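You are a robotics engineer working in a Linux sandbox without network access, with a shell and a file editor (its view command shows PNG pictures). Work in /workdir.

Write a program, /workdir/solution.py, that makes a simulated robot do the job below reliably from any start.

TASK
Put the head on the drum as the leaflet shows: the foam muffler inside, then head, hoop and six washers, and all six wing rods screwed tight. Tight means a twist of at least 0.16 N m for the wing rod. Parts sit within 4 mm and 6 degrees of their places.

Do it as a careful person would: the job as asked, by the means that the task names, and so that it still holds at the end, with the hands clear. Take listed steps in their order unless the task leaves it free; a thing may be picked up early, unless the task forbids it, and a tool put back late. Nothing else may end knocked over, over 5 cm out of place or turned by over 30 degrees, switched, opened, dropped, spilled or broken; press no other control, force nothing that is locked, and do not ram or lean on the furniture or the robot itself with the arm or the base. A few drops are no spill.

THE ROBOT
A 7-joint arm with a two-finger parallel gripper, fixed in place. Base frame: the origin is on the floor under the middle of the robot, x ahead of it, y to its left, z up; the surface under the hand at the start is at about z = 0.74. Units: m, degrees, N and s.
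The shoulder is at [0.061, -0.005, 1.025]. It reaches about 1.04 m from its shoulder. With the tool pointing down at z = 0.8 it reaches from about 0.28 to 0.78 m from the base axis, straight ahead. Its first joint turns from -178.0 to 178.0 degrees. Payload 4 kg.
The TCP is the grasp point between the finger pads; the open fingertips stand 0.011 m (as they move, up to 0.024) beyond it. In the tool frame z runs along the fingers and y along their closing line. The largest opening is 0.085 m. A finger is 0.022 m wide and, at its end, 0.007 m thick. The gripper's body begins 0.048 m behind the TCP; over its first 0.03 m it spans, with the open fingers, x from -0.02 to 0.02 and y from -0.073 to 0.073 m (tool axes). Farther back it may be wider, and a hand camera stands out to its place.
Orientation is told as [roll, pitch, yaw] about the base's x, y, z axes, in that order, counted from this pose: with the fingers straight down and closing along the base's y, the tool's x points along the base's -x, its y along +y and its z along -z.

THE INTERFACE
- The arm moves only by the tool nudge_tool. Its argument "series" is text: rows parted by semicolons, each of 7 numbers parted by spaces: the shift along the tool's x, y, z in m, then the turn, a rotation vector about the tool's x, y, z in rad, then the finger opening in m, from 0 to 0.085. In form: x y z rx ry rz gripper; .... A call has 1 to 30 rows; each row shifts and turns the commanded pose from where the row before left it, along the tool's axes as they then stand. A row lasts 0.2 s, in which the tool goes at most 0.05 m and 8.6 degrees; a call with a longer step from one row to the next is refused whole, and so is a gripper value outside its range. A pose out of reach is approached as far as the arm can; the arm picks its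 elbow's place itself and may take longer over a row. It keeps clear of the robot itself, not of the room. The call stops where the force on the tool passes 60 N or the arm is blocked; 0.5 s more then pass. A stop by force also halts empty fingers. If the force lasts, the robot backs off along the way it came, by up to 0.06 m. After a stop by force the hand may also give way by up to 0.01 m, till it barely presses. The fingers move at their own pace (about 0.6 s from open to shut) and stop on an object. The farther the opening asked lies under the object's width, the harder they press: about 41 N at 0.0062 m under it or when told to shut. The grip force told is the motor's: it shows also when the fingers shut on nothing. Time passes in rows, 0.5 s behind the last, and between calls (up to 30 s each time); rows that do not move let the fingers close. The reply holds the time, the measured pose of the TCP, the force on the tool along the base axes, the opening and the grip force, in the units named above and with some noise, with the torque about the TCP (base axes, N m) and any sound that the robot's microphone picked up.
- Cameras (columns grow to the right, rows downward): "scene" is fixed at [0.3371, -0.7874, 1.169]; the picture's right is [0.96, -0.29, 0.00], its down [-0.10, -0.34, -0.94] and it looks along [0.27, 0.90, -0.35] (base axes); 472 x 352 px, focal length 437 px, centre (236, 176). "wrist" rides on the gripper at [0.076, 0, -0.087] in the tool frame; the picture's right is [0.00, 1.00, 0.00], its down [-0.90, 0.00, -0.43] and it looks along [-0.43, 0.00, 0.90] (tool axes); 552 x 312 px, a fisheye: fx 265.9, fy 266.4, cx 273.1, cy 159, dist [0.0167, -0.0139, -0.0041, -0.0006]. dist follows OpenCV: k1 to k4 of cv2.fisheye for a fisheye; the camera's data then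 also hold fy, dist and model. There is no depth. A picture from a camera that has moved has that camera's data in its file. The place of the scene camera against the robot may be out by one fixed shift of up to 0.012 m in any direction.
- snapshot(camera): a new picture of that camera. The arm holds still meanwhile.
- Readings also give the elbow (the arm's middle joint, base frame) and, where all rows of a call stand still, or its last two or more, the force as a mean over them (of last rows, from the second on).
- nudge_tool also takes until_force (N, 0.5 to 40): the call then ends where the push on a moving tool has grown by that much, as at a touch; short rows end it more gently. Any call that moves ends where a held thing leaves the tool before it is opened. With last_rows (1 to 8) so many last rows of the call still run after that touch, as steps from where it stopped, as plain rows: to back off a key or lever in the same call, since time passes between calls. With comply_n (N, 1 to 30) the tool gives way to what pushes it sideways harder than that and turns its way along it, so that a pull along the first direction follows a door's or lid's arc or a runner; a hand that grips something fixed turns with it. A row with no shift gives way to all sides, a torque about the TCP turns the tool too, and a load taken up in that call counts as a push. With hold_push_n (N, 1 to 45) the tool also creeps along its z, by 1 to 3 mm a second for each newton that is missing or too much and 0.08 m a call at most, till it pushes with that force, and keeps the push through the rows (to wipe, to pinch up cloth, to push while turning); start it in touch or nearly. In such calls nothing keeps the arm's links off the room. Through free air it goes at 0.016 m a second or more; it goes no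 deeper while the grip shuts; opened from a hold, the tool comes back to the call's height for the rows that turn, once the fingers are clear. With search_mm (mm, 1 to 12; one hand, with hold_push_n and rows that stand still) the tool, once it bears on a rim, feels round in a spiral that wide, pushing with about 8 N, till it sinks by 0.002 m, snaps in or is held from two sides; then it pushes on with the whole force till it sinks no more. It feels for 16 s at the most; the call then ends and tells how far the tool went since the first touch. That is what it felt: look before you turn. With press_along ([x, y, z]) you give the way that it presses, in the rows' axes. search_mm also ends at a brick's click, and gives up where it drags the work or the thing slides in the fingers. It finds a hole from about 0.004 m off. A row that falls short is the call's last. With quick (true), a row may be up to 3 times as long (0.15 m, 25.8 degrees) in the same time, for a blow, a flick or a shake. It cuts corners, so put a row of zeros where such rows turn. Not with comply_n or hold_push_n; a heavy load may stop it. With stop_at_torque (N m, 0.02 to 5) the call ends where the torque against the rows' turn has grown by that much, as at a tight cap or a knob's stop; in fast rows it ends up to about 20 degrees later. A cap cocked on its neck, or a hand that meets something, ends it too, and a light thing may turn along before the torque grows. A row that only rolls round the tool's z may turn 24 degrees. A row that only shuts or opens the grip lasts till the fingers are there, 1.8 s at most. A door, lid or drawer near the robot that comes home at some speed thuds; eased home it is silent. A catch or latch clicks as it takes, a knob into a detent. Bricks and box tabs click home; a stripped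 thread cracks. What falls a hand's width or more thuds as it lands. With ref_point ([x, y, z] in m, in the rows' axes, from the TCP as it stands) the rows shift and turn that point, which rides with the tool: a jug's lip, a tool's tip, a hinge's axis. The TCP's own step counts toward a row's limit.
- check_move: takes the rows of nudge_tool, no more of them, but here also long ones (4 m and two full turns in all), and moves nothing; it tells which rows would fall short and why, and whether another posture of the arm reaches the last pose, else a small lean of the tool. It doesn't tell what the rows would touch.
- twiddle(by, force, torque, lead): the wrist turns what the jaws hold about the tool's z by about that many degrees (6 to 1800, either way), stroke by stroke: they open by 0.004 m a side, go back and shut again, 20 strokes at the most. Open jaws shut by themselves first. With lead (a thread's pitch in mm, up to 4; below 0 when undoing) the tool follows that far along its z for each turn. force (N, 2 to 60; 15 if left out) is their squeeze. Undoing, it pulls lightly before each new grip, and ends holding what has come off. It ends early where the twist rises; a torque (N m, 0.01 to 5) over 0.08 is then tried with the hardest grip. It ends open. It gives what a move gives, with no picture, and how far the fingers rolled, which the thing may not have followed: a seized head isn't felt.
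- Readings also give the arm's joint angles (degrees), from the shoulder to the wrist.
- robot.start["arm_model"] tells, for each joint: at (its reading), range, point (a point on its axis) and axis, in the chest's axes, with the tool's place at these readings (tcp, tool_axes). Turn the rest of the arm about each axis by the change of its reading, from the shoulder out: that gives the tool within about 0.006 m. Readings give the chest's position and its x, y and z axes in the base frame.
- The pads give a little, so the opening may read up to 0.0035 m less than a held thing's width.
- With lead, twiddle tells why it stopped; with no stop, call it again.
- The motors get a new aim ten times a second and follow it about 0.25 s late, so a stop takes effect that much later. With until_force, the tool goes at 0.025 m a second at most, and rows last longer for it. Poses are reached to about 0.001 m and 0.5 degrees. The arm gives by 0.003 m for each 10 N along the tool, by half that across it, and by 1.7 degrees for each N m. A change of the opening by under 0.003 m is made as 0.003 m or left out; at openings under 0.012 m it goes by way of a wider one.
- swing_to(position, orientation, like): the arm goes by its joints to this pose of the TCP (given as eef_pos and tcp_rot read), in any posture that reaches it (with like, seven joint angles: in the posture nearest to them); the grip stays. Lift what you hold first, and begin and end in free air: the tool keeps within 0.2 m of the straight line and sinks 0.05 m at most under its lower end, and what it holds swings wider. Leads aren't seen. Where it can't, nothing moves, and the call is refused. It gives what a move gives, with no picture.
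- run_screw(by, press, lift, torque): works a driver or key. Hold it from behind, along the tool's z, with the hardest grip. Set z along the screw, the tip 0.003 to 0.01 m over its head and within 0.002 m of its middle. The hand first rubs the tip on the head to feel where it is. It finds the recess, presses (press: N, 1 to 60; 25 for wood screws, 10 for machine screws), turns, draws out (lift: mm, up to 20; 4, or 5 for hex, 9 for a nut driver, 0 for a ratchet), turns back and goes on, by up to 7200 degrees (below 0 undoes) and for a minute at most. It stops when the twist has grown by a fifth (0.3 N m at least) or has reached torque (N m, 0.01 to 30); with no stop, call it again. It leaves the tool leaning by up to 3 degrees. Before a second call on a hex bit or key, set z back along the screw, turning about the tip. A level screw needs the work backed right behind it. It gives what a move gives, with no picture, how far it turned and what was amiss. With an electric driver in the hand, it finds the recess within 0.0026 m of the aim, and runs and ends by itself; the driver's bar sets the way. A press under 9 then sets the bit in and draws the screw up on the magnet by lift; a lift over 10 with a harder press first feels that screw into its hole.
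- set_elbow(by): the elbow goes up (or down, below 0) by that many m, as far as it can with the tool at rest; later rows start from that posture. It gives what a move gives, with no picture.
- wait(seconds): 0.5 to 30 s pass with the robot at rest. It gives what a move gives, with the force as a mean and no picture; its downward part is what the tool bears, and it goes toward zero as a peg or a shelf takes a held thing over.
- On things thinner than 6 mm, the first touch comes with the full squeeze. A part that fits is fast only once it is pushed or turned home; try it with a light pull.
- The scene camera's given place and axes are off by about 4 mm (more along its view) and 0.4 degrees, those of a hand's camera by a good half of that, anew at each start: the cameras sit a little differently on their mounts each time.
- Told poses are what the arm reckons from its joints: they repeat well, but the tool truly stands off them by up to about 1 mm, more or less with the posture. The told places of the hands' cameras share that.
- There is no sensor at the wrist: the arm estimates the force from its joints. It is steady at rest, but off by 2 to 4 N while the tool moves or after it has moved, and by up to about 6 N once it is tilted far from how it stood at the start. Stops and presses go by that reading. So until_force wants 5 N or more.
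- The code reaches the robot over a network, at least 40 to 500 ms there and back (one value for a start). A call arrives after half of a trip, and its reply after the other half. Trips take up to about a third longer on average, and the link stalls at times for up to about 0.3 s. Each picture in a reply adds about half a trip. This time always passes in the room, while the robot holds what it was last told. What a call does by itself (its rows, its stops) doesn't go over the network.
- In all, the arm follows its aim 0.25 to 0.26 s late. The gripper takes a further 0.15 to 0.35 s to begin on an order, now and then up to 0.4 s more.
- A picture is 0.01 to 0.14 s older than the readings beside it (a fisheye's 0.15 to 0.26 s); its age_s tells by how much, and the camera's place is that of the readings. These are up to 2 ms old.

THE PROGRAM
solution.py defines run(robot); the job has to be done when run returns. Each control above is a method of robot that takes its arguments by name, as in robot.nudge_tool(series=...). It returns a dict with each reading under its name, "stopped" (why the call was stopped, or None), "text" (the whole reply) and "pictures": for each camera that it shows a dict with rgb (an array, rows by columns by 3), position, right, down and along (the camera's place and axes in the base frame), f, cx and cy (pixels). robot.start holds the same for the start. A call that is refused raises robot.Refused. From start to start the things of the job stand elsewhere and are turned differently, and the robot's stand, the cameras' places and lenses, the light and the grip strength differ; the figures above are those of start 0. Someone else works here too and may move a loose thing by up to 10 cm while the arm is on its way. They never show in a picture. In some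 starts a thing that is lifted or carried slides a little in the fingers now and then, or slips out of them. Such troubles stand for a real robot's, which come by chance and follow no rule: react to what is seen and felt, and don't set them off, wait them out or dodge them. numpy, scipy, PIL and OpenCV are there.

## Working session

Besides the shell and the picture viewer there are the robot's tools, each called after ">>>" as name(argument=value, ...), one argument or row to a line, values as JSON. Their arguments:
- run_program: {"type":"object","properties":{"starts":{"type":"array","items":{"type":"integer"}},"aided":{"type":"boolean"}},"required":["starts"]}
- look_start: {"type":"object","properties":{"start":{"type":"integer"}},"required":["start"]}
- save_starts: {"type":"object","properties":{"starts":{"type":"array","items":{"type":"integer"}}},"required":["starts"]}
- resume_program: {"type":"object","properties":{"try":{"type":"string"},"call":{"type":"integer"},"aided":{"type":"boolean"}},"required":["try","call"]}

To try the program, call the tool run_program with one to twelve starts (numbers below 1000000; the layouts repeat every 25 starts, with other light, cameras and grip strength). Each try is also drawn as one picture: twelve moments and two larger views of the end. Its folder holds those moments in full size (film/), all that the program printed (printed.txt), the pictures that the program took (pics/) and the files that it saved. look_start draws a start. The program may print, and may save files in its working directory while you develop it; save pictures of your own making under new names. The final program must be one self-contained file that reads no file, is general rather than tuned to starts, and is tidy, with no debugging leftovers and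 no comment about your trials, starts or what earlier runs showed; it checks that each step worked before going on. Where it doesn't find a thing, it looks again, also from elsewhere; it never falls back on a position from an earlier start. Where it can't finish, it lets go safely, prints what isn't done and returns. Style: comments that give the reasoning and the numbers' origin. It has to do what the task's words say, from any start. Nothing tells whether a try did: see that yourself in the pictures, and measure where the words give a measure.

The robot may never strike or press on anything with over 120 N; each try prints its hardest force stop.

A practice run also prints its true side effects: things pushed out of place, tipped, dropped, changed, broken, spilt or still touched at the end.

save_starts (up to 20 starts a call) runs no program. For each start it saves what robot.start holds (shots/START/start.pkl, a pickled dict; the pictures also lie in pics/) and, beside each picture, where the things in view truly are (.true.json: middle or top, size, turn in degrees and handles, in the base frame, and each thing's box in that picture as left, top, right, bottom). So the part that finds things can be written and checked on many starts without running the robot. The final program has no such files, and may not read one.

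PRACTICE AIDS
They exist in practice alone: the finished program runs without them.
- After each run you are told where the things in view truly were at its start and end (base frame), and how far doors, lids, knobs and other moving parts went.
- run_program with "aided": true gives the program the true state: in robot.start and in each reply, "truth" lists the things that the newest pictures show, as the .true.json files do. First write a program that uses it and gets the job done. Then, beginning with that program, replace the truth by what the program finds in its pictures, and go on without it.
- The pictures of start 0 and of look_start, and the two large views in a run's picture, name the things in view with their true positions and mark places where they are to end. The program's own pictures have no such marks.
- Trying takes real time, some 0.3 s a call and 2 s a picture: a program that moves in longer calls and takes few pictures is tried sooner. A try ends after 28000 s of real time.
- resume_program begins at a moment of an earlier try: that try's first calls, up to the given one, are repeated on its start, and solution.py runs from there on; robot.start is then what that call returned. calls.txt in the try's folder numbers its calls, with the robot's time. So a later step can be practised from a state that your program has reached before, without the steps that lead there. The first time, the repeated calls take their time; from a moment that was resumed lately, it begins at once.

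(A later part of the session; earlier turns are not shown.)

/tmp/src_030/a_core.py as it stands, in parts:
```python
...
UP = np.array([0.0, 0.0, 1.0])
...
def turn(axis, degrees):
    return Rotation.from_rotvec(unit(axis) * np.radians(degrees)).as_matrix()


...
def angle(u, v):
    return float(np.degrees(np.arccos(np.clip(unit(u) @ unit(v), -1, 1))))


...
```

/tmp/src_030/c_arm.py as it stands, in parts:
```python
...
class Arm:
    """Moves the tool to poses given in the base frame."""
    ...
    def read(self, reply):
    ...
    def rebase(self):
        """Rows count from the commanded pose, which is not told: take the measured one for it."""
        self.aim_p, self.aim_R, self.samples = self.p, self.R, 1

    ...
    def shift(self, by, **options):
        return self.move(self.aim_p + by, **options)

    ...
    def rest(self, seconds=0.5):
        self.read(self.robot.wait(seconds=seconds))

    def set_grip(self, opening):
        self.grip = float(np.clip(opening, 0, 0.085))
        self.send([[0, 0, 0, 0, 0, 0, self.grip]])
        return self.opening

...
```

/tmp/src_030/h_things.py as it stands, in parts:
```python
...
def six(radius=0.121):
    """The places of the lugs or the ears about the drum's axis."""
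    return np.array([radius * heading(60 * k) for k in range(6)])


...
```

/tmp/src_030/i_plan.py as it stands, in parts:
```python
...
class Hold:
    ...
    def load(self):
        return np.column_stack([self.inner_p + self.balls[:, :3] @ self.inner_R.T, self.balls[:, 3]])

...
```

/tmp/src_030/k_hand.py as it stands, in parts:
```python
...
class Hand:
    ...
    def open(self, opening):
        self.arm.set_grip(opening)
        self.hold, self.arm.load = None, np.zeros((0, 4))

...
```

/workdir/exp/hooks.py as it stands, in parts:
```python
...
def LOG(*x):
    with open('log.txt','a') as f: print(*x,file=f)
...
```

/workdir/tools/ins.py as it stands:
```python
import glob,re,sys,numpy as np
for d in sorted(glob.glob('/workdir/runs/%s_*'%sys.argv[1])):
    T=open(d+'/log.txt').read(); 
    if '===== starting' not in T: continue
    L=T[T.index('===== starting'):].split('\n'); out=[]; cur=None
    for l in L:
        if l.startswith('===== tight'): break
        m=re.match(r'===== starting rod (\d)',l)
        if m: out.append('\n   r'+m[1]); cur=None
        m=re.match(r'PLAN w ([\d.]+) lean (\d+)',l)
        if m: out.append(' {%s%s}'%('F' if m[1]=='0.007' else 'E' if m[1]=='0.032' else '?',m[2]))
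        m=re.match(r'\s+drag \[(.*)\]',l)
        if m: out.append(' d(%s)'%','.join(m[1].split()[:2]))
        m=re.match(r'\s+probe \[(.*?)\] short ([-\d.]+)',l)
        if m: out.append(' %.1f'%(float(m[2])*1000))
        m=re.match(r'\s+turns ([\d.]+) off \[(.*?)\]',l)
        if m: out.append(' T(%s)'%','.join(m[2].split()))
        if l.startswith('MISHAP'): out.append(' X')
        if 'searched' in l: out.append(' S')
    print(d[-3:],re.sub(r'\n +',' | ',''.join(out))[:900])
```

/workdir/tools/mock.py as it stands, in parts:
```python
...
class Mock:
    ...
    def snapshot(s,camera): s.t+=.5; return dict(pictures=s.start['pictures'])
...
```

```bash
cd /workdir && python3 tools/ins.py 030; grep -n -E "probe|drag|PLAN w|MISHAP" runs/030_start222/log.txt | cut -c1-200 | awk -F: '$1>0' | sed -n 1,200p | grep -A22 -B4 "t 1118"; grep -n -E " 11(0[0-9]|1[0-9])\.[0-9]" runs/030_start222/calls.txt | cut -c1-220
```

```text
216  | r4 {F0} -0.8 d(0.4,-1.6) 3.0 T(-0.3,0.7,0.5) | r1 {F0} -0.9 d(0.,-0.1) 4.0 T(0.1,-0.8,0.6) | r3 {F0} -0.8 d(0.,0.) 3.4 T(-0.3,-0.4,0.1) | r6 {F0} 0.1 d(0.,-0.) 3.7 T(-0.2,-0.5,0.2) | r2 {F0} -0.3 d(0.,0.) 4.0 T(0.2,0.6,0.6) | r5 {F0} -1.2 d(0.,-0.) 4.3 T(-0.5,0.1,0.6)
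217  | r4 {F0} 0.0 d(1.1,-0.3) 3.8 T(-0.1,-0.4,0.1) | r1 {F0} -1.0 d(-0.,-0.6) 3.4 T(0.,0.5,0.1) | r3 {F0} -1.1 d(0.,0.) 3.6 T(-0.1,-1.1,0.4) | r6 {F0} -0.6 d(0.,-0.) 3.3 T(-0.1,0.8,0.6) | r2 {F0} 0.3 d(0.,0.) 5.0 T(0.1,-0.8,0.8) | r5 {F0} -0.1 d(0.,0.) 4.2 T(-0.2,0.2,0.2)
218  | r4 {F0} -0.9 d(-0.1,-1.1) 3.4 T(0.,-0.5,0.2) | r1 {F0} -0.7 d(0.,-0.9) 3.3 T(-0.2,-0.5,0.3) | r3 {F0} -1.4 d(0.,0.) 4.3 T(-0.1,0.3,0.4) | r6 {F0} 0.0 d(0.,-0.) 4.5 T(0.1,-0.3,0.8) | r2 {F0} -1.1 d(0.,0.) 3.8 T(-0.3,0.9,1.2) | r5 {F0} -1.1 d(0.,-0.) 3.1 T(-0.6,-0.2,0.3)
219  | r4 {F0} -1.2 d(-0.3,-0.4) 2.6 T(-0.2,-0.4,0.1) | r1 {F0} -0.6 d(0.,-0.8) 5.9 6.0 7.1 6.1 6.1 6.4 7.1 7.5 9.5 7.8 6.3 7.2 6.6 8.1 X {F0} -0.3 d(-0.,3.9) 4.2 T(0.,-1.4,0.7) | r3 {F0} -0.6 d(0.,0.) 3.8 T(-0.3,-1.6,0.2) | r6 {F0} -0.5 d(0.,-0.) 4.2 T(-0.3,-2.8,0.4) | r2 {F0} -0.2 d(0.,0.) 7.6 7.5 7.6 7.6 8.1 8.2 9.9 9.8 9.5 7.7 7.7 8.1 9.3 9.8 X {E51} 0.1 {F0} 20.4 20.3 20.5 11.5 20.6 X {F0} -0.1 d(0.,0.) 2.6 T(-0.3,0.8,-0.4) | r5 {F0} -0.8 d(0.,-0.) 3.5 T(-0.6,0.,0.3)
220  | r4 {F0} -0.7 d(0.2,0.6) 3.8 T(-0.4,-0.7,-0.5) | r1 {F0} -0.6 d(0.1,-3.1) 3.1 T(0.3,0.3,0.2) | r3 {F0} -0.2 d(0.,0.) 3.5 T(0.4,-1.9,-0.3) | r6 {F0} -2.0 d(0.,-0.) 4.2 T(-0.1,0.5,0.4) | r2 {F0} -0.3 d(0.,0.) 3.8 T(0.1,-0.6,0.7) | r5 {F0} -0.7 d(0.,0.) 3.7 T(0.3,-0.2,0.4)
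222  | r4 {F0} -1.2 d(-0.2,-1.7) 3.9 T(-0.1,-1.9,-0.) | r1 {F0} -0.5 d(0.,-1.3) 6.3 6.1 6.3 6.0 7.8 6.2 6.5 9.4 9.4 9.4 8.2 6.5 6.5 6.3 X 5.0 4.8 4.9 4.7 2.1 {F0} -0.5 d(-0.,1.) 3.3 T(0.7,-0.5,1.2) | r3 {F0} -1.0 d(0.,0.) 6.1 7.7 8.0 6.2 6.2 8.4 8.2 9.4 9.3 9.2 6.3 6.3 7.5 7.5 X {F0} -1.5 d(0.,0.) 5.1 T(-1.3,3.9,0.6) | r6 X X 1.0 {F0} -0.6 d(0.,-0.) 6.3 6.5 6.5 7.8 6.6 6.4 8.9 9.5 9.6 9.2 6.6 6.5 8.7 8.8 X {F0} 15.7 20.7 20.7 20.7 11.6 X {F0} -0.6 d(0.,0.) 3.2 T(-0.2,-0.9,1.) | r2 {F0} -1.7 d(0.,0.) 3.7 T(-0.1,-0.6,0.6) T(0.,-0.6,0.2) | r5 {F0} -0.2 d(0.,0.) 3.6 T(-0.2,-0.7,0.1)
223  | r4 {F0} -0.8 d(0.5,-0.1) 3.6 T(-0.1,0.3,-0.) | r1 {F0} -1.2 d(0.,-0.1) 3.5 T(-0.1,0.4,0.2) | r3 {F0} 0.0 d(0.,0.) 3.8 T(-0.1,-0.6,0.4) T(-0.1,-0.7,-0.2) | r6 {F0} -0.4 d(0.,-0.) 3.5 T(0.1,-0.4,-0.4) | r2 {F0} -0.1 d(0.,0.) 3.5 T(0.3,-0.3,0.3) | r5 {F15} 0.3 d(0.,-0.) 3.8 T(-0.6,-0.1,0.7)
225  | r4 {F0} -0.9 d(-1.5,1.1) 3.5 T(0.,-0.3,-0.2) | r1 {F0} -1.4 d(0.,-0.2) 3.6 T(-0.1,-0.8,0.1) | r3 {F0} -0.6 d(0.,0.) 3.1 T(-0.2,-0.6,-0.1) | r6 {F0} -0.3 d(0.,0.) 3.9 T(-0.4,0.,-0.3) | r2 {F0} -2.3 d(0.,0.) 3.6 T(-0.2,0.9,0.2) | r5 {F0} -1.1 d(0.,0.) 2.3 T(-0.7,0.,-0.)
226  | r4 {F0} -0.1 d(-1.4,-0.8) 3.6 T(-0.3,-0.5,0.8) | r1 {F0} -0.3 d(0.,-0.8) 3.4 T(0.4,1.3,1.1) | r3 {F0} -0.4 d(0.,0.) 3.5 T(0.4,-1.,0.9) | r6 {F0} -0.8 d(0.,-0.) 3.1 T(0.1,-1.6,0.9) | r2 {F0} 0.3 d(0.,0.) 3.6 T(0.4,1.2,0.3) | r5 {F0} -1.2 d(0.,0.) 4.7 T(0.1,-0.7,0.6)
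227  | r4 {F0} -1.0 d(0.7,2.2) 3.6 T(-0.4,0.1,-0.1) | r1 {F0} -0.5 d(-0.,3.5) 2.4 T(-0.3,1.9,1.3) | r3 {F0} -1.2 d(0.,0.) 4.0 T(-0.3,2.5,0.2) | r6 {F0} -1.4 d(0.,0.) 2.9 T(0.4,2.6,1.2) | r2 {F0} 0.1 d(0.,0.) 2.4 T(-0.1,2.1,1.1) | r5 {F0} -0.4 d(0.,0.) 4.3 T(0.,0.2,0.7) T(0.,0.,1.)
230  | r4 {F0} 0.9 d(3.8,1.5) 8.9 10.9 9.1 9.3 9.5 10.1 10.0 9.4 9.5 9.5 9.7 11.6 9.9 10.0 X {F0} -0.4 d(1.3,0.3) 3.7 T(1.2,-1.6,0.5) | r1 {F0} 0.1 d(-0.9,0.7) 3.1 T(2.3,0.2,0.4) T(2.4,0.1,1.) | r3 {F0} -0.9 d(0.,0.) 7.5 7.5 7.8 7.8 8.2 9.2 9.5 9.0 8.3 9.1 9.3 8.3 7.8 9.6 X {F15} 0.4 d(0.,0.) 5.4 T(1.5,-1.,-0.4) | r6 {E15} 18.0 19.5 -0.1 d(0.,0.) 2.2 T(-2.9,3.6,-0.2) T(-2.9,3.7,0.8) | r2 {F0} -1.0 d(0.,0.) 3.3 T(1.,-0.4,1.) | r5
236  | r4 {F0} -0.3 d(0.9,0.9) 3.7 T(-0.2,-0.8,0.1) | r1 {F0} -1.4 d(0.3,5.4) 3.0 T(-0.1,-0.6,0.2) | r3 {F0} -0.8 d(0.,0.) 3.6 T(-0.5,0.6,0.1) | r6 {F0} -1.6 d(0.,-0.) 3.3 T(-0.5,-0.8,1.) | r2 {F0} -0.6 d(0.,0.) 3.9 T(-0.3,1.,0.3) | r5 {F0} -1.0 d(0.,0.) 5.3 T(-0.6,-1.3,0.5)
238:   probe [0. 0. 0.] short 0.0039 | p [0.5009 0.0581 0.8859] err [0. 0. 0.] F [ 0.  -2.7  2.5] op 0.0068 31.5 q [ 27  30  28 102 -17  52 -90] t 1017.0 STOP stopped in row 7: the force on the tool c
246:PLAN w 0.007 lean 0 theta 0 cam 0.0 way [0. 0. 1.] inner [0.    0.    0.019] hole 0 heading 0  cpu 86
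250:   probe [ 0. -0.  0.] short -0.0005 | p [0.7426 0.0624 0.8925] err [-0.2 -0.6 -0.5] F [ 0.1 -0.1  2.2] op 0.0068 31.6 q [ 6 62  2 32 -2 86 90] t 1114.3  
251:   drag [ 0.  -1.3  0. ]
252:   probe [0. 0. 0.] short 0.0063 | p [0.7428 0.0612 0.8883] err [0. 0. 0.] F [ 0.1 -0.6  2.8] op 0.0068 31.6 q [ 5 62  2 32 -2 86 90] t 1118.2 STOP stopped in row 8: the force on the tool changed 
253:   probe [1.5 0.  0. ] short 0.0061 | p [0.7431 0.0617 0.8881] err [0. 0. 0.] F [ 0.2 -0.4  0.2] op 0.0068 31.7 q [ 6 62  2 32 -1 86 90] t 1121.8 STOP stopped in row 8: the force on the tool chang
254:   probe [0.5 1.4 0. ] short 0.0063 | p [0.7438 0.0625 0.8883] err [0. 0. 0.] F [-0.1 -0.7 -0.8] op 0.0068 31.8 q [ 6 62  2 32 -1 86 90] t 1125.1 STOP stopped in row 6: the force on the tool chang
255:   probe [-1.2  0.9  0. ] short 0.0060 | p [0.7433 0.0627 0.888 ] err [0. 0. 0.] F [ 2.7 -2.5  0.8] op 0.0068 31.0 q [ 5 62  1 33 -2 85 90] t 1129.9 STOP stopped in row 8: the force on the tool ch
256:   probe [-1.2 -0.9  0. ] short 0.0078 | p [0.7416 0.0612 0.8898] err [0. 0. 0.] F [ 1.  -1.6  1.6] op 0.0068 32.4 q [ 5 62  1 32 -1 87 90] t 1134.0 STOP stopped in row 7: the force on the tool ch
257:   probe [ 0.5 -1.4  0. ] short 0.0062 | p [0.7434 0.0614 0.8882] err [0. 0. 0.] F [ 3.4 -0.8 -0.4] op 0.0068 31.9 q [ 5 62  1 33 -1 85 90] t 1137.7 STOP stopped in row 8: the force on the tool ch
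258:   probe [3. 0. 0.] short 0.0065 | p [0.744  0.0603 0.8885] err [0. 0. 0.] F [-2.7 -1.5  3.2] op 0.0068 32.1 q [ 5 62  1 31 -1 86 90] t 1141.3 STOP stopped in row 8: the force on the tool changed 
259:   probe [2.1 2.1 0. ] short 0.0094 | p [0.746  0.0641 0.8914] err [0. 0. 0.] F [-0.4  0.1  2.1] op 0.0068 31.7 q [ 5 63  1 30 -1 87 90] t 1144.6 STOP stopped in row 6: the force on the tool chang
260:   probe [0. 3. 0.] short 0.0094 | p [0.7427 0.0652 0.8914] err [0. 0. 0.] F [-0.7 -0.1  1.5] op 0.0068 31.5 q [ 6 62  1 32 -1 86 90] t 1148.6 STOP stopped in row 5: the force on the tool changed 
261:   probe [-2.1  2.1  0. ] short 0.0094 | p [0.7409 0.0645 0.8914] err [0. 0. 0.] F [0.  0.3 1.9] op 0.0068 31.5 q [ 6 62  1 33 -1 85 90] t 1152.0 STOP stopped in row 6: the force on the tool chang
262:   probe [-3.  0.  0.] short 0.0082 | p [0.7408 0.0611 0.8902] err [0. 0. 0.] F [2.5 0.3 2.4] op 0.0068 31.7 q [ 5 62  1 33 -1 86 90] t 1155.5 STOP stopped in row 7: the force on the tool changed 
263:   probe [-2.1 -2.1  0. ] short 0.0065 | p [0.7435 0.0597 0.8885] err [0. 0. 0.] F [0.6 2.3 0.2] op 0.0068 32.1 q [ 5 62  1 33 -1 85 90] t 1159.2 STOP stopped in row 8: the force on the tool chang
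264:   probe [-0. -3.  0.] short 0.0065 | p [0.7435 0.0593 0.8885] err [0. 0. 0.] F [2.6 0.  1.7] op 0.0068 30.9 q [ 5 62  1 33 -1 85 90] t 1162.4 STOP stopped in row 5: the force on the tool changed 
265:   probe [ 2.1 -2.1  0. ] short 0.0063 | p [0.744  0.0591 0.8883] err [0. 0. 0.] F [-0.8 -0.1  1.1] op 0.0068 31.9 q [ 5 63  0 31 -1 87 90] t 1167.0 STOP stopped in row 8: the force on the tool ch
266:MISHAP a rod didn't go into its lug t 1168.5
301:PLAN washer True 0.016 lean 4 [0.388  0.2053 0.748 ]
311:   probe [0. 0. 0.] short 0.0050 | p [0.7435 0.0618 0.8594] err [0.4 0.5 5. ] F [-3.  -1.6  5.7] op 0.0161 12.6 q [  1  63 -14  36  13  81  -9] t 1337.2  
312:   probe [1.2 0.  0. ] short 0.0048 | p [0.7441 0.0618 0.8592] err [0. 0. 0.] F [-0.4 -0.6  3.2] op 0.0161 11.8 q [  1  64 -14  36  12  81  -9] t 1340.5 STOP stopped in row 5: the force on the too
313:   probe [0.4 1.1 0. ] short 0.0049 | p [0.7437 0.0627 0.8593] err [0. 0. 0.] F [-0.1 -0.9  2.1] op 0.0161 12.8 q [  2  64 -14  34  13  83  -8] t 1343.8 STOP stopped in row 5: the force on the too
314:   probe [-1.   0.7  0. ] short 0.0047 | p [0.7421 0.0616 0.8591] err [0. 0. 0.] F [ 1.  -0.9  2.6] op 0.0161 12.3 q [  1  64 -14  35  12  82  -8] t 1347.1 STOP stopped in row 5: the force on the 
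315:   probe [-1.  -0.7  0. ] short 0.0021 | p [0.7419 0.0602 0.8565] err [-0.2 -0.4  2.1] F [ 0.2 -0.4  3.8] op 0.0161 12.1 q [  1  63 -14  37  12  80  -9] t 1350.2  
320:PLAN w 0.007 lean 0 theta 0 cam 0.0 way [0. 0. 1.] inner [0.    0.    0.019] hole 0 heading 0  cpu 116
324:   probe [ 0.  0. -0.] short -0.0005 | p [0.7419 0.0613 0.8925] err [-0.4  0.5 -0.5] F [ 1.1 -1.4  0.1] op 0.0068 31.8 q [   9   62   16   33  -14   86 -101] t 1392.3  
719:719 1100.7 s nudge_tool
720:720 1101.8 s nudge_tool
721:721 1103.6 s nudge_tool
722:722 1108.0 s nudge_tool
723:723 1109.0 s nudge_tool
724:724 1109.9 s nudge_tool
725:725 1114.3 s nudge_tool
726:726 1115.3 s nudge_tool
727:727 1116.0 s nudge_tool
728:728 1118.2 s nudge_tool
729:729 1119.0 s nudge_tool
730:730 1119.7 s nudge_tool
```

```bash
cd /workdir && sed -n 1,70p src/g_rods.py && sed -n 1,80p src/h_things.py && cat exp/k2.py && cat tools/mk.sh
```

```text
# ---------------------------------------------------------------------------- finding the wing rods

class Rod:
    """A wing rod. Its frame sits in the middle of the wing, with z toward the tip and x along the wing.
    The wing is 32 x 7 mm and reaches from z = -7 to 9 mm, then come a neck, a collar and the shank."""
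    TOP, COLLAR, TIP = -0.007, 0.023, 0.058
    SHAPE = Shape([np.array([(sx * x, sy * 0.0035, z) for sx in (-1, 1) for sy in (-1, 1) for x, z in
                             ((0.0145, -0.007), (0.016, -0.005), (0.016, 0.0035), (0.0145, 0.0055), (0.005, 0.009))]),
                   barrel(0.0038, 0.009, 0.02, 12), barrel(0.0063, 0.02, COLLAR, 12),
                   np.vstack([barrel(0.00225, COLLAR, 0.054, 12), ring(0.001, TIP, n=6)])], "rod")
    STEM_SHAPE = Shape(SHAPE.parts[2:], "rod")
    # Balls that fill the wing and the stem.
    WING = np.array([(x, y, z, 0.0015) for x in np.linspace(-0.0135, 0.0135, 6) for y in (-0.002, 0.002)
                     for z in (-0.005, -0.0005, 0.004)])
    STEM = np.array([(0, 0, z, 0.004 if z < 0.023 else 0.00225) for z in np.linspace(0.011, 0.056, 16)])
    BALLS = np.vstack([WING, STEM])

    def __init__(self, p, R, hole=None, merit=0.0, share=0.0):
        self.p, self.R, self.hole, self.merit, self.share = p, R, hole, merit, share
        self.axis, self.tip = R[:, 2], p + R[:, 2] * self.TIP
        self.score = merit + 400 * share        # a rod in plain view has about 650
        neck, collar = p + 0.007 * self.axis, p + self.COLLAR * self.axis
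        self.solids = [Box(p, R, [0.016, 0.0035, 0.007]), Cylinder(neck, collar, 0.005),
                       Cylinder(collar, self.tip, 0.00225)]

    def parts(self):
        return [self.p + part @ self.R.T for part in self.SHAPE.parts]

    def polished(self, views, play):
        p, R, share = fit(views, self.SHAPE, self.p, self.R, play, spans=(3, 2, 2))
        return Rod(p, R, self.hole, self.merit, share)


def rod_merit(views, evidence, places, axes):
    """For rods at these poses: the area (mm2, as a mean over the pictures) of rod-like pixels that each
    would cover, less that of others."""
    points = places[:, None] + Rod.BALLS[:, :3] @ axes.transpose(0, 2, 1)
    n, merit = len(Rod.WING), np.zeros(len(places))
    for view, image in zip(views, evidence):
        sight = np.abs(unit(places.mean(0) - view.origin) @ axes)
        pixels = view.project(points)
        values = view.sample(image, pixels) * view.shows(points, pixels)
        merit += values[:, :n].mean(1) * (sight @ [7 * 14, 32 * 14, 32 * 7])
        merit += values[:, n:] @ Rod.STEM[:, 3] * 6000 * np.sqrt(1.0001 - sight[:, 2] ** 2)
    return merit / len(views)


def loose_rod(views, evidence, spot, solids, seed):
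    """The rod that best fits the pictures with its wing near the spot: random tries, narrowed down in
    rounds about the best few of them. Cutting into a solid or floating costs merit."""
    rng = np.random.default_rng(seed)
    axes = Rotation.random(1500, rng).as_matrix()
    axes = axes[(axes[:, 2, 2] < 0.5) & (spot[2] + Rod.TIP * axes[:, 2, 2] > TABLE - 0.008)]
    places = spot + rng.normal(0, 0.002 * (seed + 1), (len(axes), 3))
    for spread, kept in ((1, 24), (0.8, 16), (0.6, 10), (0.45, 6), (0.3, 4), (0.2, 3), (0.1, 2), (0, 1)):
        gap = clearance(places, axes, Rod.BALLS, solids)
        merit = rod_merit(views, evidence, places, axes) - 20000 * np.maximum(np.abs(gap) - 0.0015, 0)
        best = np.resize(np.argsort(-merit)[:kept], 300)
        size = spread * (np.arange(300) >= kept)[:, None] * rng.uniform(0.3, 1.2, (300, 1))
        places = places[best] + size * rng.normal(0, 0.003, (300, 3))
        axes = axes[best] @ Rotation.from_rotvec(size * rng.normal(0, [0.12, 0.12, 0.5], (300, 3))).as_matrix()
    return Rod(places[0], axes[0], None, merit.max()).polished(views, [0.002] * 3 + [8] * 3)


def settled(rod, views, solids):
    """Pictures tell a rod's slope only to 3 degrees, which is 3 mm at its tip. But one that lies flat rests on its
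    wing and its collar: then it slopes up by 6 degrees, and the wing's middle is 4.2 mm over the floor."""
    R = frame(heading(bearing(rod.axis)) + UP * np.tan(np.radians(6)), UP)


# ---------------------------------------------------------------------------- finding the other things

def six(radius=0.121):
    """The places of the lugs or the ears about the drum's axis."""
    return np.array([radius * heading(60 * k) for k in range(6)])


def marks(*rings):
    return np.vstack([np.column_stack([points, np.full(len(points), weight / len(points))])
                      for points, weight in rings])


def spots(inner, outer):
    """Marks for six round steel parts: paint at the inner radius and none at the outer, away from the drum."""
    on = np.vstack([ring(inner, centre=c, n=4) for c in six()])
    off = np.vstack([ring(outer, centre=c, n=6) for c in six()])
    return marks((on, 1), (off[np.hypot(off[:, 0], off[:, 1]) > 0.12], -1))


# The frames of the shell, the hoop and the head are at the lugs' tops, the ears' tops and the film.
LUG_TOP, EAR_TOP, FILM_TOP, SHELL_FLOOR = 0.812, 0.828, 0.830, 0.766        # with all parts in place
EAR_ON_BOARD, FILM_ON_PEDESTAL = 0.768, 0.800
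WALL = (0.09, 0.116)        # between these radii the lugs and ears merge into their walls
SHELL = Shape([ring(r, centre=c) for c in six() for r in (0.008, 0.0045)], solid=False, hidden=WALL)
HOOP = Shape([ring(r, centre=c) for c in six() for r in (0.012, 0.0047)], solid=False, hidden=WALL)
EAR = Shape(HOOP.parts[:2], solid=False, hidden=WALL)
LUG = Shape(SHELL.parts[:2], solid=False, hidden=WALL)
HEAD = Shape([ring(0.032, n=48), barrel(0.107, -0.013, -0.004, 96)], solid=False)       # its dot and its ring
DRUM = Shape(HOOP.parts[::2] + [ring(0.032, FILM_TOP - EAR_TOP, n=48)], solid=False, hidden=WALL)
HOLE = Shape([ring(0.0028)], "dark")
WASHER = Shape([barrel(0.008, -0.0045, 0.0045)], "red")      # its body; a stem goes 3 mm further down
WASHER_TOP = Shape(WASHER.parts + [ring(0.008, 0.0045), ring(0.0046, 0.0045)], solid=False)
WING = Shape(Rod.SHAPE.parts[:1], "dusky")
MUFFLER = Shape([barrel(0.0275, -0.0305, 0.0305, 48)], "foam")
STANDING_MUFFLER = Shape(MUFFLER.parts + [ring(0.0275, 0.0305, n=48)], "foam", solid=False)
PATTERNS = {SHELL: ("steel", spots(0.0055, 0.012), range(0, 60, 2)),
            HOOP: ("steel", spots(0.0085, 0.016), range(0, 60, 2)),
            DRUM: ("steel", spots(0.01, 0.02), range(0, 60, 2)),
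            HEAD: ("dark", marks((ring(0.027), 1), (ring(0.012), 0.5), (ring(0.038), -1.5)), [0])}
FLAT = [0.003, 0.003, 0, 0, 0, 2]       # play for a thing that lies level at a known height
FREE = [0.005, 0.005, 0.008, 6, 6, 2]


def find_round(views, shape, guess):
    """The pose of the shell, the hoop or the head, or None: it is sought near the guess, then as far off as
    someone may have moved it, then at any height. It counts as level at the guess's height, which is more
    exact, unless a free pose fits the pictures clearly better."""
    paint, pattern, yaws = PATTERNS[shape]
    for reach, lifts in ((0.012, [0]), (0.12, [0]), (0.09, np.arange(0.752, 0.86, 0.012) - guess[2])):
        p, R = seek(views, paint, pattern, guess, reach, yaws, lifts)
        level = fit(views, shape, at(p, guess[2]), R, FLAT, (4, 3, 2, 2))
        free = fit(views, shape, p, R, FREE, (14, 10, 7, 5, 3, 2, 2))
        if max(level[2], free[2]) < 0.68:       # it may be cocked, with one side resting on what it should be round
            free = max([free] + [fit(views, shape, free[0] + UP * 0.005, turn(axis, 5) @ free[1], FREE, (10, 7, 5, 3, 2, 2))
                                 for axis in ring(1, n=6)], key=lambda option: option[2])
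        LOG('   round %.2f %.2f' % (level[2], free[2]), free[0].round(4), 'tilt %.1f' % angle(free[1][:, 2], UP))
        p, R, share = level if level[2] > free[2] - 0.13 else free
        if share > 0.58:
            return p, R
    return None


def red_spots(view):
    """The pixels at the middles of red blobs, with their areas."""
    red = ndimage.binary_fill_holes((view.red > 0.12) & (view.warm > 0.25) & (view.free > 0))
    _, _, stats, centres = cv2.connectedComponentsWithStats(red.astype(np.uint8))
    return zip(centres[1:], stats[1:, cv2.CC_STAT_AREA])


def level_washers(view, z):
    """The washers that stand level with their middles at this height, wholly in the picture."""
    found = []
    for pixel, area in red_spots(view):
        p = view.on_level(pixel, z)
        radius = 0.008 * view.focal[0] / np.linalg.norm(p - view.origin)
        if 0.7 < area / (np.pi * radius ** 2) < 1.9:
            p, _, share = fit([view], WASHER, p, np.eye(3), FLAT, (3, 2, 2))
            if share > 0.6 and view.sample(view.free, view.project(p + ring(0.01))).min() > 0.5:
def run(robot):
    LIMIT[0]=1700
    b=Bench(robot); hand=Hand(b); racking=Racking(hand); big=BigParts(hand,racking); arm=b.arm; washers=Washers(hand); screwing=Screwing(hand,racking,washers)
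    step=lambda n: STEP(b,n)
    try:
        layout=LAYOUT(robot); LOG('layout',layout); rng=np.random.default_rng(layout)
        b.first_look()
        step('head'); big.head_on()
        step('draw'); big.draw_drum(); b.measure_lugs()
        step('hoop'); big.hoop_on()
        put_in=washers.put_in
        for k,mode in enumerate(rng.permutation(['ear','film','tilt','flip','board'])[:3]):
            def spoil(ear,R):
                washers.put_in=put_in; LOG('SPOIL',mode)
                R=hand.hold.tool_pose(ear,R)[1]; out=unit(at(ear-b.hoop[0],0))
                if mode=='ear': b.go(at(ear+.0035*heading(rng.uniform(0,360)),.864),R)
                elif mode=='film': b.go(at(b.hoop[0]+.07*out,.9),turn(R[:,1],50)@R)
                elif mode=='board': b.go(b.board.place(-.09,-.17,.83),tool(180,45))
                elif mode=='tilt': b.go(at(ear,.87),turn(R[:,1],25)@R)
                else: b.go(b.board.place(-.24,-.2,.84),tool(bearing(b.board.place(-.24,-.2))+30,70,180))
                arm.set_grip(.03); arm.rest(1.5); raise Mishap('spoilt')
            washers.put_in=spoil; washers.seats=[k]
            take_next=washers.take_next
            def nxt():
                if washers.put_in==put_in and washers.lost_at is not None:
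                    known=washers.seats; washers.seats=list(range(k+1,6)); washers.take_stray(washers.lost_at)
                else: take_next()
            washers.take_next=nxt
            step('washer %s'%mode)
            try: washers.seat([3,0,2][k])
            except Failed as e: LOG('FAIL',e); hand.get_clear()
            washers.take_next=take_next; washers.lost_at=None
        step('DONE')
    except Exception: TRACE(b)
#!/bin/bash
cd /workdir; cat src/*.py exp/hooks.py exp/$1.py > solution.py; python3 -m py_compile solution.py
```

```bash
cd /workdir; grep -n -E " (1500|1501|1502)\.[0-9] s" runs/030_start222/calls.txt; grep -n -E " (1640|1641)\.[0-9] s" runs/030_start230/calls.txt;  grep -n -E " (1921|1922)\.[0-9] s" runs/030_start219/calls.txt
```

```text
942:942 1501.8 s nudge_tool
943:943 1502.6 s nudge_tool
973:973 1640.9 s nudge_tool
974:974 1641.8 s nudge_tool
1189:1189 1922.0 s nudge_tool
1190:1190 1922.8 s nudge_tool
```

```bash
cd /workdir && cat > exp/k4.py <<'EOF'
def run(robot):
    import json
    def show(tag):
        a.rest(); 
        rep=robot.snapshot(camera='wrist'); rep2=robot.snapshot(camera='scene')
        T=(rep.get('truth') or [])+(rep2.get('truth') or [])
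        LOG(tag,'p',a.p,'R tilt %.1f'%angle(a.R[:,2],-UP),'y',a.R[:,1].round(2),'F',a.force,'op',a.opening)
        seen=set()
        for t in T:
            if t['name'] in seen: continue
            seen.add(t['name'])
            if np.linalg.norm((np.array(t['centre'])-a.p)[:2])<.03 or t['name'] in('hoop','shell') or 'shell' in t['name'] or 'hoop' in t['name']: LOG('    ',t['name'],t['centre'],'rel',((np.array(t['centre'])-a.p)*1000).round(1),'tilt',t.get('tilt'),'yaw',t.get('yaw'))
        for t in T:
            if 'shell' in t['name'] or 'hoop' in t['name']:
                e=np.array(t['centre'])+six()@turn(UP,t['yaw']+90).T
                LOG('       ',t['name'],'lug rel',((min(e,key=lambda e:np.linalg.norm(e-a.p))-a.p)*1000).round(1))
    a=Arm.__new__(Arm); a.robot=robot; a.read(robot.start); a.grip=0; a.load=np.zeros((0,4)); a.rebase()
    show('stopped')
    a.shift(-UP*0.004,step=0.001,until_force=12); show('12 N')
    a.shift(UP*0.001)
    a.set_grip(0.011); show('caged')
    a.set_grip(0); show('regrip')
    a.shift(-UP*0.005,step=0.001,until_force=6); show('down')
    a.set_grip(0.042); show('open')
EOF
tools/mk.sh k4
```

```text
(no output)
```

>>> resume_program(
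  try="030_start222",
  call=728,
  aided=true,
)

```text
start 222: the program ran to its end; ended at 1134 s after 24 calls; force stops 0; side effects: none; picture: runs/031_start222/film.png
truly, at the start (base frame, m): drum head middle [0.68, 0.36, 0.794], turned -90.0 degrees; foam muffler middle [0.457, -0.044, 0.77], turned 94.0 degrees; sleeve washer middle [0.516, -0.115, 0.773], turned -90.0 degrees; drum hoop middle [0.683, -0.23, 0.769], turned -90.0 degrees; sleeve washer middle [0.516, -0.16, 0.773], turned -90.0 degrees; sleeve washer middle [0.516, -0.25, 0.773], turned -90.0 degrees; sleeve washer middle [0.516, -0.205, 0.773], turned -90.0 degrees; sleeve washer middle [0.516, -0.295, 0.773], turned -90.0 degrees; sleeve washer middle [0.516, -0.34, 0.773], turned -90.0 degrees; wing rod middle [0.429, 0.38, 0.747], turned -102.0 degrees; wing rod middle [0.457, 0.251, 0.747], turned 7.0 degrees; wing rod middle [0.442, 0.461, 0.747], turned 35.0 degrees; wing rod middle [0.613, 0.209, 0.761], turned 69.0 degrees; wing rod middle [0.364, 0.462, 0.747], turned 173.0 degrees; wing rod middle [0.516, 0.282, 0.79], turned 0.0 degrees
truly, at the end (base frame, m): drum head middle [0.622, 0.06, 0.824], turned -112.0 degrees; sleeve washer middle [0.743, 0.062, 0.831], turned -77.0 degrees; drum hoop middle [0.622, 0.061, 0.829], turned -29.0 degrees; sleeve washer middle [0.681, 0.167, 0.831], turned -11.0 degrees; sleeve washer middle [0.501, 0.058, 0.831], turned -60.0 degrees; sleeve washer middle [0.56, 0.165, 0.831], turned -96.0 degrees; sleeve washer middle [0.564, -0.046, 0.831], turned -29.0 degrees; sleeve washer middle [0.685, -0.043, 0.831], turned -116.0 degrees; wing rod middle [0.516, 0.329, 0.79], turned -133.0 degrees; wing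 rod middle [0.516, 0.375, 0.79], turned 75.0 degrees; wing rod middle [0.515, 0.422, 0.79], turned 163.0 degrees; wing rod middle [0.501, 0.058, 0.839], turned -84.0 degrees; wing rod middle [0.743, 0.062, 0.841], turned -85.0 degrees; drum shell middle [0.622, 0.06, 0.791], turned -89.0 degrees; drum work board middle [0.658, 0.065, 0.769], turned -90.0 degrees; drum leaflet middle [0.936, 0.17, 0.873], turned -90.0 degrees
```

```bash
cd /workdir; cat runs/031_start222/log.txt | cut -c1-200
```

```text
stopped p [0.7427 0.0611 0.888 ] R tilt 0.3 y [ 1.    0.08 -0.  ] F [ 0.  -0.2  2.6] op 0.0068
     sleeve washer [0.743, 0.062, 0.831] rel [  0.3   0.9 -57. ] tilt 0 yaw -77.0
     drum hoop [0.622, 0.061, 0.829] rel [-120.7   -0.1  -59. ] tilt 0 yaw -29.0
     drum shell [0.622, 0.06, 0.791] rel [-120.7   -1.1  -97. ] tilt 0 yaw -89.0
        drum hoop lug rel [  0.3   2.  -59. ]
        drum shell lug rel [  0.3   1.  -97. ]
        drum hoop lug rel [  0.3   2.  -59. ]
        drum shell lug rel [  0.3   1.  -97. ]
12 N p [0.7427 0.0612 0.888 ] R tilt 0.3 y [ 1.    0.08 -0.  ] F [-1.3 -0.7  7.8] op 0.0068
     sleeve washer [0.743, 0.062, 0.831] rel [  0.3   0.8 -57. ] tilt 0 yaw -77.0
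     drum hoop [0.622, 0.061, 0.829] rel [-120.7   -0.2  -59. ] tilt 0 yaw -29.0
     drum shell [0.622, 0.06, 0.791] rel [-120.7   -1.2  -97. ] tilt 0 yaw -89.0
        drum hoop lug rel [  0.3   1.9 -59. ]
        drum shell lug rel [  0.3   0.9 -97. ]
        drum hoop lug rel [  0.3   1.9 -59. ]
        drum shell lug rel [  0.3   0.9 -97. ]
caged p [0.7427 0.0611 0.888 ] R tilt 0.3 y [ 1.    0.08 -0.  ] F [0.  0.  2.6] op 0.0109
     sleeve washer [0.743, 0.062, 0.831] rel [  0.3   0.9 -57. ] tilt 0 yaw -77.0
     drum hoop [0.622, 0.061, 0.829] rel [-120.7   -0.1  -59. ] tilt 0 yaw -29.0
     drum shell [0.622, 0.06, 0.791] rel [-120.7   -1.1  -97. ] tilt 0 yaw -89.0
        drum hoop lug rel [  0.3   2.  -59. ]
        drum shell lug rel [  0.3   1.  -97. ]
        drum hoop lug rel [  0.3   2.  -59. ]
        drum shell lug rel [  0.3   1.  -97. ]
regrip p [0.7427 0.0611 0.888 ] R tilt 0.3 y [ 1.    0.08 -0.  ] F [ 0.1 -0.3  2.7] op 0.0068
     sleeve washer [0.743, 0.062, 0.831] rel [  0.3   0.9 -57. ] tilt 0 yaw -77.0
     drum hoop [0.622, 0.061, 0.829] rel [-120.7   -0.1  -59. ] tilt 0 yaw -29.0
     drum shell [0.622, 0.06, 0.791] rel [-120.7   -1.1  -97. ] tilt 0 yaw -89.0
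        drum hoop lug rel [  0.3   2.  -59. ]
        drum shell lug rel [  0.3   1.  -97. ]
        drum hoop lug rel [  0.3   2.  -59. ]
        drum shell lug rel [  0.3   1.  -97. ]
down p [0.7427 0.0611 0.888 ] R tilt 0.3 y [ 1.    0.08 -0.  ] F [ 0.5 -0.3  2.9] op 0.0068
     sleeve washer [0.743, 0.062, 0.831] rel [  0.3   0.9 -57. ] tilt 0 yaw -77.0
     drum hoop [0.622, 0.061, 0.829] rel [-120.7   -0.1  -59. ] tilt 0 yaw -29.0
     drum shell [0.622, 0.06, 0.791] rel [-120.7   -1.1  -97. ] tilt 0 yaw -89.0
        drum hoop lug rel [  0.3   2.  -59. ]
        drum shell lug rel [  0.3   1.  -97. ]
        drum hoop lug rel [  0.3   2.  -59. ]
        drum shell lug rel [  0.3   1.  -97. ]
open p [0.7428 0.0612 0.888 ] R tilt 0.3 y [ 1.    0.08 -0.01] F [ 0.1 -0.2  2.1] op 0.0418
     sleeve washer [0.743, 0.062, 0.831] rel [  0.2   0.8 -57. ] tilt 0 yaw -77.0
     drum hoop [0.622, 0.061, 0.829] rel [-120.8   -0.2  -59. ] tilt 0 yaw -29.0
     drum shell [0.622, 0.06, 0.791] rel [-120.8   -1.2  -97. ] tilt 0 yaw -89.0
        drum hoop lug rel [  0.2   1.9 -59. ]
        drum shell lug rel [  0.2   0.9 -97. ]
        drum hoop lug rel [  0.2   1.9 -59. ]
        drum shell lug rel [  0.2   0.9 -97. ]
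```

```bash
cd /workdir && awk '/t 1501.8/{f=1} f{print} /t 17[0-9][0-9]\./{exit}' runs/030_start222/log.txt | cut -c1-210 | grep -v "probe \[.*STOP" | head -70; python3 - <<'EOF'
import pickle,glob,numpy as np
for f in sorted(glob.glob('/workdir/runs/030_start222/shot_*.pkl')):
    d=pickle.load(open(f,'rb'))
    if 1380<d['t']<1720:
        print(f[-7:-4],d['t'],[(t['centre'],t['tilt']) for t in d['truth'] if 'washer' in t['name'] and t['centre'][1]<0.03], [(t['centre'],t['yaw'],t['tilt']) for t in d['truth'] if 'hoop' in t['name']])
EOF
```

```text
MISHAP a rod didn't go into its lug t 1546.7
      washer tilt 17.4 share 0.78
  ear 2 shot 122 washer-ear [-2.6 -2. ] 0.00 true ear-model [-0.6 -0.3] ('true washer', array([ 1.5, -1. ,  0.5]), 21)
      washer tilt 4.7 share 0.71
  ear 2 shot 123 washer-ear [-1.9 -3.2] 1.00 true ear-model [-1.3  0.8] ('true washer', array([0.8, 0.2, 0.5]), 21)
hole 4 shot 124 t 1577.4 cpu 122
      rod [-142  357  789] hole 4 tilt 0 m 112 s 0.92 err [ 1.2  0.1 -0.5] tilt 0 yaw 0
PLAN w 0.007 lean 0 theta 0 cam 0.0 way [0. 0. 1.] inner [0.    0.    0.019] hole 2 heading 0  cpu 125
   down floor 0.0175 off [-0.0002  0.0007 -0.0001] | p [0.516  0.4228 0.8339] err [-0.2  0.7 -0.1] F [-0.6  1.8  0.4] op 0.0149 0.0 q [ 34  55 -20  61  18  67 110] t 1587.5  
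   shut | p [0.5169 0.4226 0.8344] err [0.7 0.5 0.4] F [-0.5  1.3 -0.5] op 0.0068 31.8 q [ 34  55 -20  61  18  66 111] t 1588.7  
   lifted | p [0.5164 0.4225 0.8884] err [ 0.2  0.4 -0.6] F [ 0.1 -0.3  1.4] op 0.0068 31.3 q [ 34  52 -21  57  17  73 111] t 1591.2  
   probe [ 0. -0.  0.] short -0.0015 | p [0.5587 0.1609 0.8915] err [ 0.5  0.1 -1.5] F [ 0.1 -1.2  0.5] op 0.0068 31.8 q [12 38 -9 83  6 60 83] t 1600.5  
   drag [0. 0. 0.]
   turns 2.00 off [-1.3  3.9  0.6] | p [0.5573 0.1649 0.8841] err [-1.3  3.9  0.6] F [-3.7  4.2  0.8] op 0.0068 31.8 q [ 28  38  16  84 -12  59 -83] t 1643.4  
      pull rise 0.1 force 8.9
===== starting rod 6 t 1657.8 cpu 126
      washer tilt 1.1 share 0.83
  ear 5 shot 125 washer-ear [-5.9  7.2] 1.00 true ear-model [ 4.2 -7.1] ('true washer', array([-0.1, -1.3,  1.5]), 0)
      washer tilt 5.0 share 0.87
  ear 5 shot 126 washer-ear [-5.6  6.4] 1.00 true ear-model [ 3.9 -6.2] ('true washer', array([-0.4, -0.5,  1.5]), 0)
   round 0.80 0.80 [0.6208 0.0608 0.8278] tilt 0.8
  located hoop shot 128 [-0.0371 -0.0042  0.828 ] true-model [-0.8 -0.8  0. ] tilt 0/0.0 yaw -0.5 | free 0.82 [0.  0.  0.4] tilt 0.7
      washer tilt 1.7 share 0.77
  ear 5 shot 129 washer-ear [-6.2  5.9] 1.00 true ear-model [ 4.6 -7.2] ('true washer', array([ 0.3, -1.5,  1.5]), 0)
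      stray [ 0.6783 -0.037   0.8362] [-0.02  0.04 -1.  ] share 0.75 gap -0.0005 3
      stray [ 0.5646 -0.0471  0.8397] [-0.28 -0.51 -0.82] share 0.66 gap -0.0051 2
      stray [ 0.5599 -0.0474  0.8217] [-0.19 -0.11 -0.98] share 0.66 gap -0.0025 2
      stray [ 0.6836 -0.0431  0.8197] [-0.99 -0.11 -0.  ] share 0.47 gap -0.0024 3
      stray [0.7383 0.0543 0.8409] [ 0.01 -1.   -0.1 ] share 0.89 gap -0.0037 1
      stray [ 0.67   -0.0373  0.8535] [ 0.46 -0.87  0.2 ] share 0.43 gap 0.0016 3
      stray [0.7445 0.0748 0.8221] [-0.03 -0.05 -1.  ] share 0.93 gap -0.0020 1
      stray [ 0.5565 -0.0532  0.8029] [-0.52 -0.85  0.08] share 0.48 gap -0.0037 2
      stray [ 0.5549 -0.0389  0.8177] [ 0.89 -0.42 -0.19] share 0.43 gap -0.0011 2
  stray shot 132 [ 0.0206 -0.1019  0.8362] tilt 3 ('true', array([-0.3, -1. , -0.7]), 0)
   down floor 0.0802 off [0.0001 0.0005 0.0002] | p [ 0.6784 -0.0365  0.8589] err [0.1 0.5 0.2] F [ 0.3 -0.3  1.1] op 0.0304 0.1 q [-7 52 -9 60  8 69 28] t 1715.9  
120 1459.6 [([0.564, -0.046, 0.831], 0), ([0.684, -0.044, 0.831], 0)] [([0.622, 0.059, 0.829], -29.0, 0)]
121 1468.0 [([0.564, -0.046, 0.831], 0), ([0.684, -0.044, 0.831], 0)] [([0.622, 0.059, 0.829], -29.0, 0)]
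122 1563.4 [([0.565, -0.048, 0.831], 0), ([0.685, -0.044, 0.831], 0)] [([0.621, 0.059, 0.829], -28.0, 0)]
123 1572.9 [([0.565, -0.048, 0.831], 0), ([0.685, -0.044, 0.831], 0)] [([0.621, 0.059, 0.829], -28.0, 0)]
124 1577.4 [([0.565, -0.048, 0.831], 0), ([0.685, -0.044, 0.831], 0)] [([0.621, 0.059, 0.829], -28.0, 0)]
125 1666.5 [([0.562, -0.046, 0.831], 0), ([0.678, -0.038, 0.834], 0)] [([0.62, 0.06, 0.829], -29.0, 0)]
126 1676.0 [([0.562, -0.046, 0.831], 0), ([0.678, -0.038, 0.834], 0)] [([0.62, 0.06, 0.829], -29.0, 0)]
127 1682.2 [([0.562, -0.046, 0.831], 0), ([0.678, -0.038, 0.834], 0)] [([0.62, 0.06, 0.829], -29.0, 0)]
128 1685.6 [([0.562, -0.046, 0.831], 0), ([0.678, -0.038, 0.834], 0)] [([0.62, 0.06, 0.829], -29.0, 0)]
129 1690.4 [([0.562, -0.046, 0.831], 0), ([0.678, -0.038, 0.834], 0)] [([0.62, 0.06, 0.829], -29.0, 0)]
130 1695.1 [([0.562, -0.046, 0.831], 0), ([0.678, -0.038, 0.834], 0)] [([0.62, 0.06, 0.829], -29.0, 0)]
131 1702.6 [([0.562, -0.046, 0.831], 0), ([0.678, -0.038, 0.834], 0)] [([0.62, 0.06, 0.829], -29.0, 0)]
132 1708.1 [([0.562, -0.046, 0.831], 0), ([0.678, -0.038, 0.834], 0)] [([0.62, 0.06, 0.829], -29.0, 0)]
```

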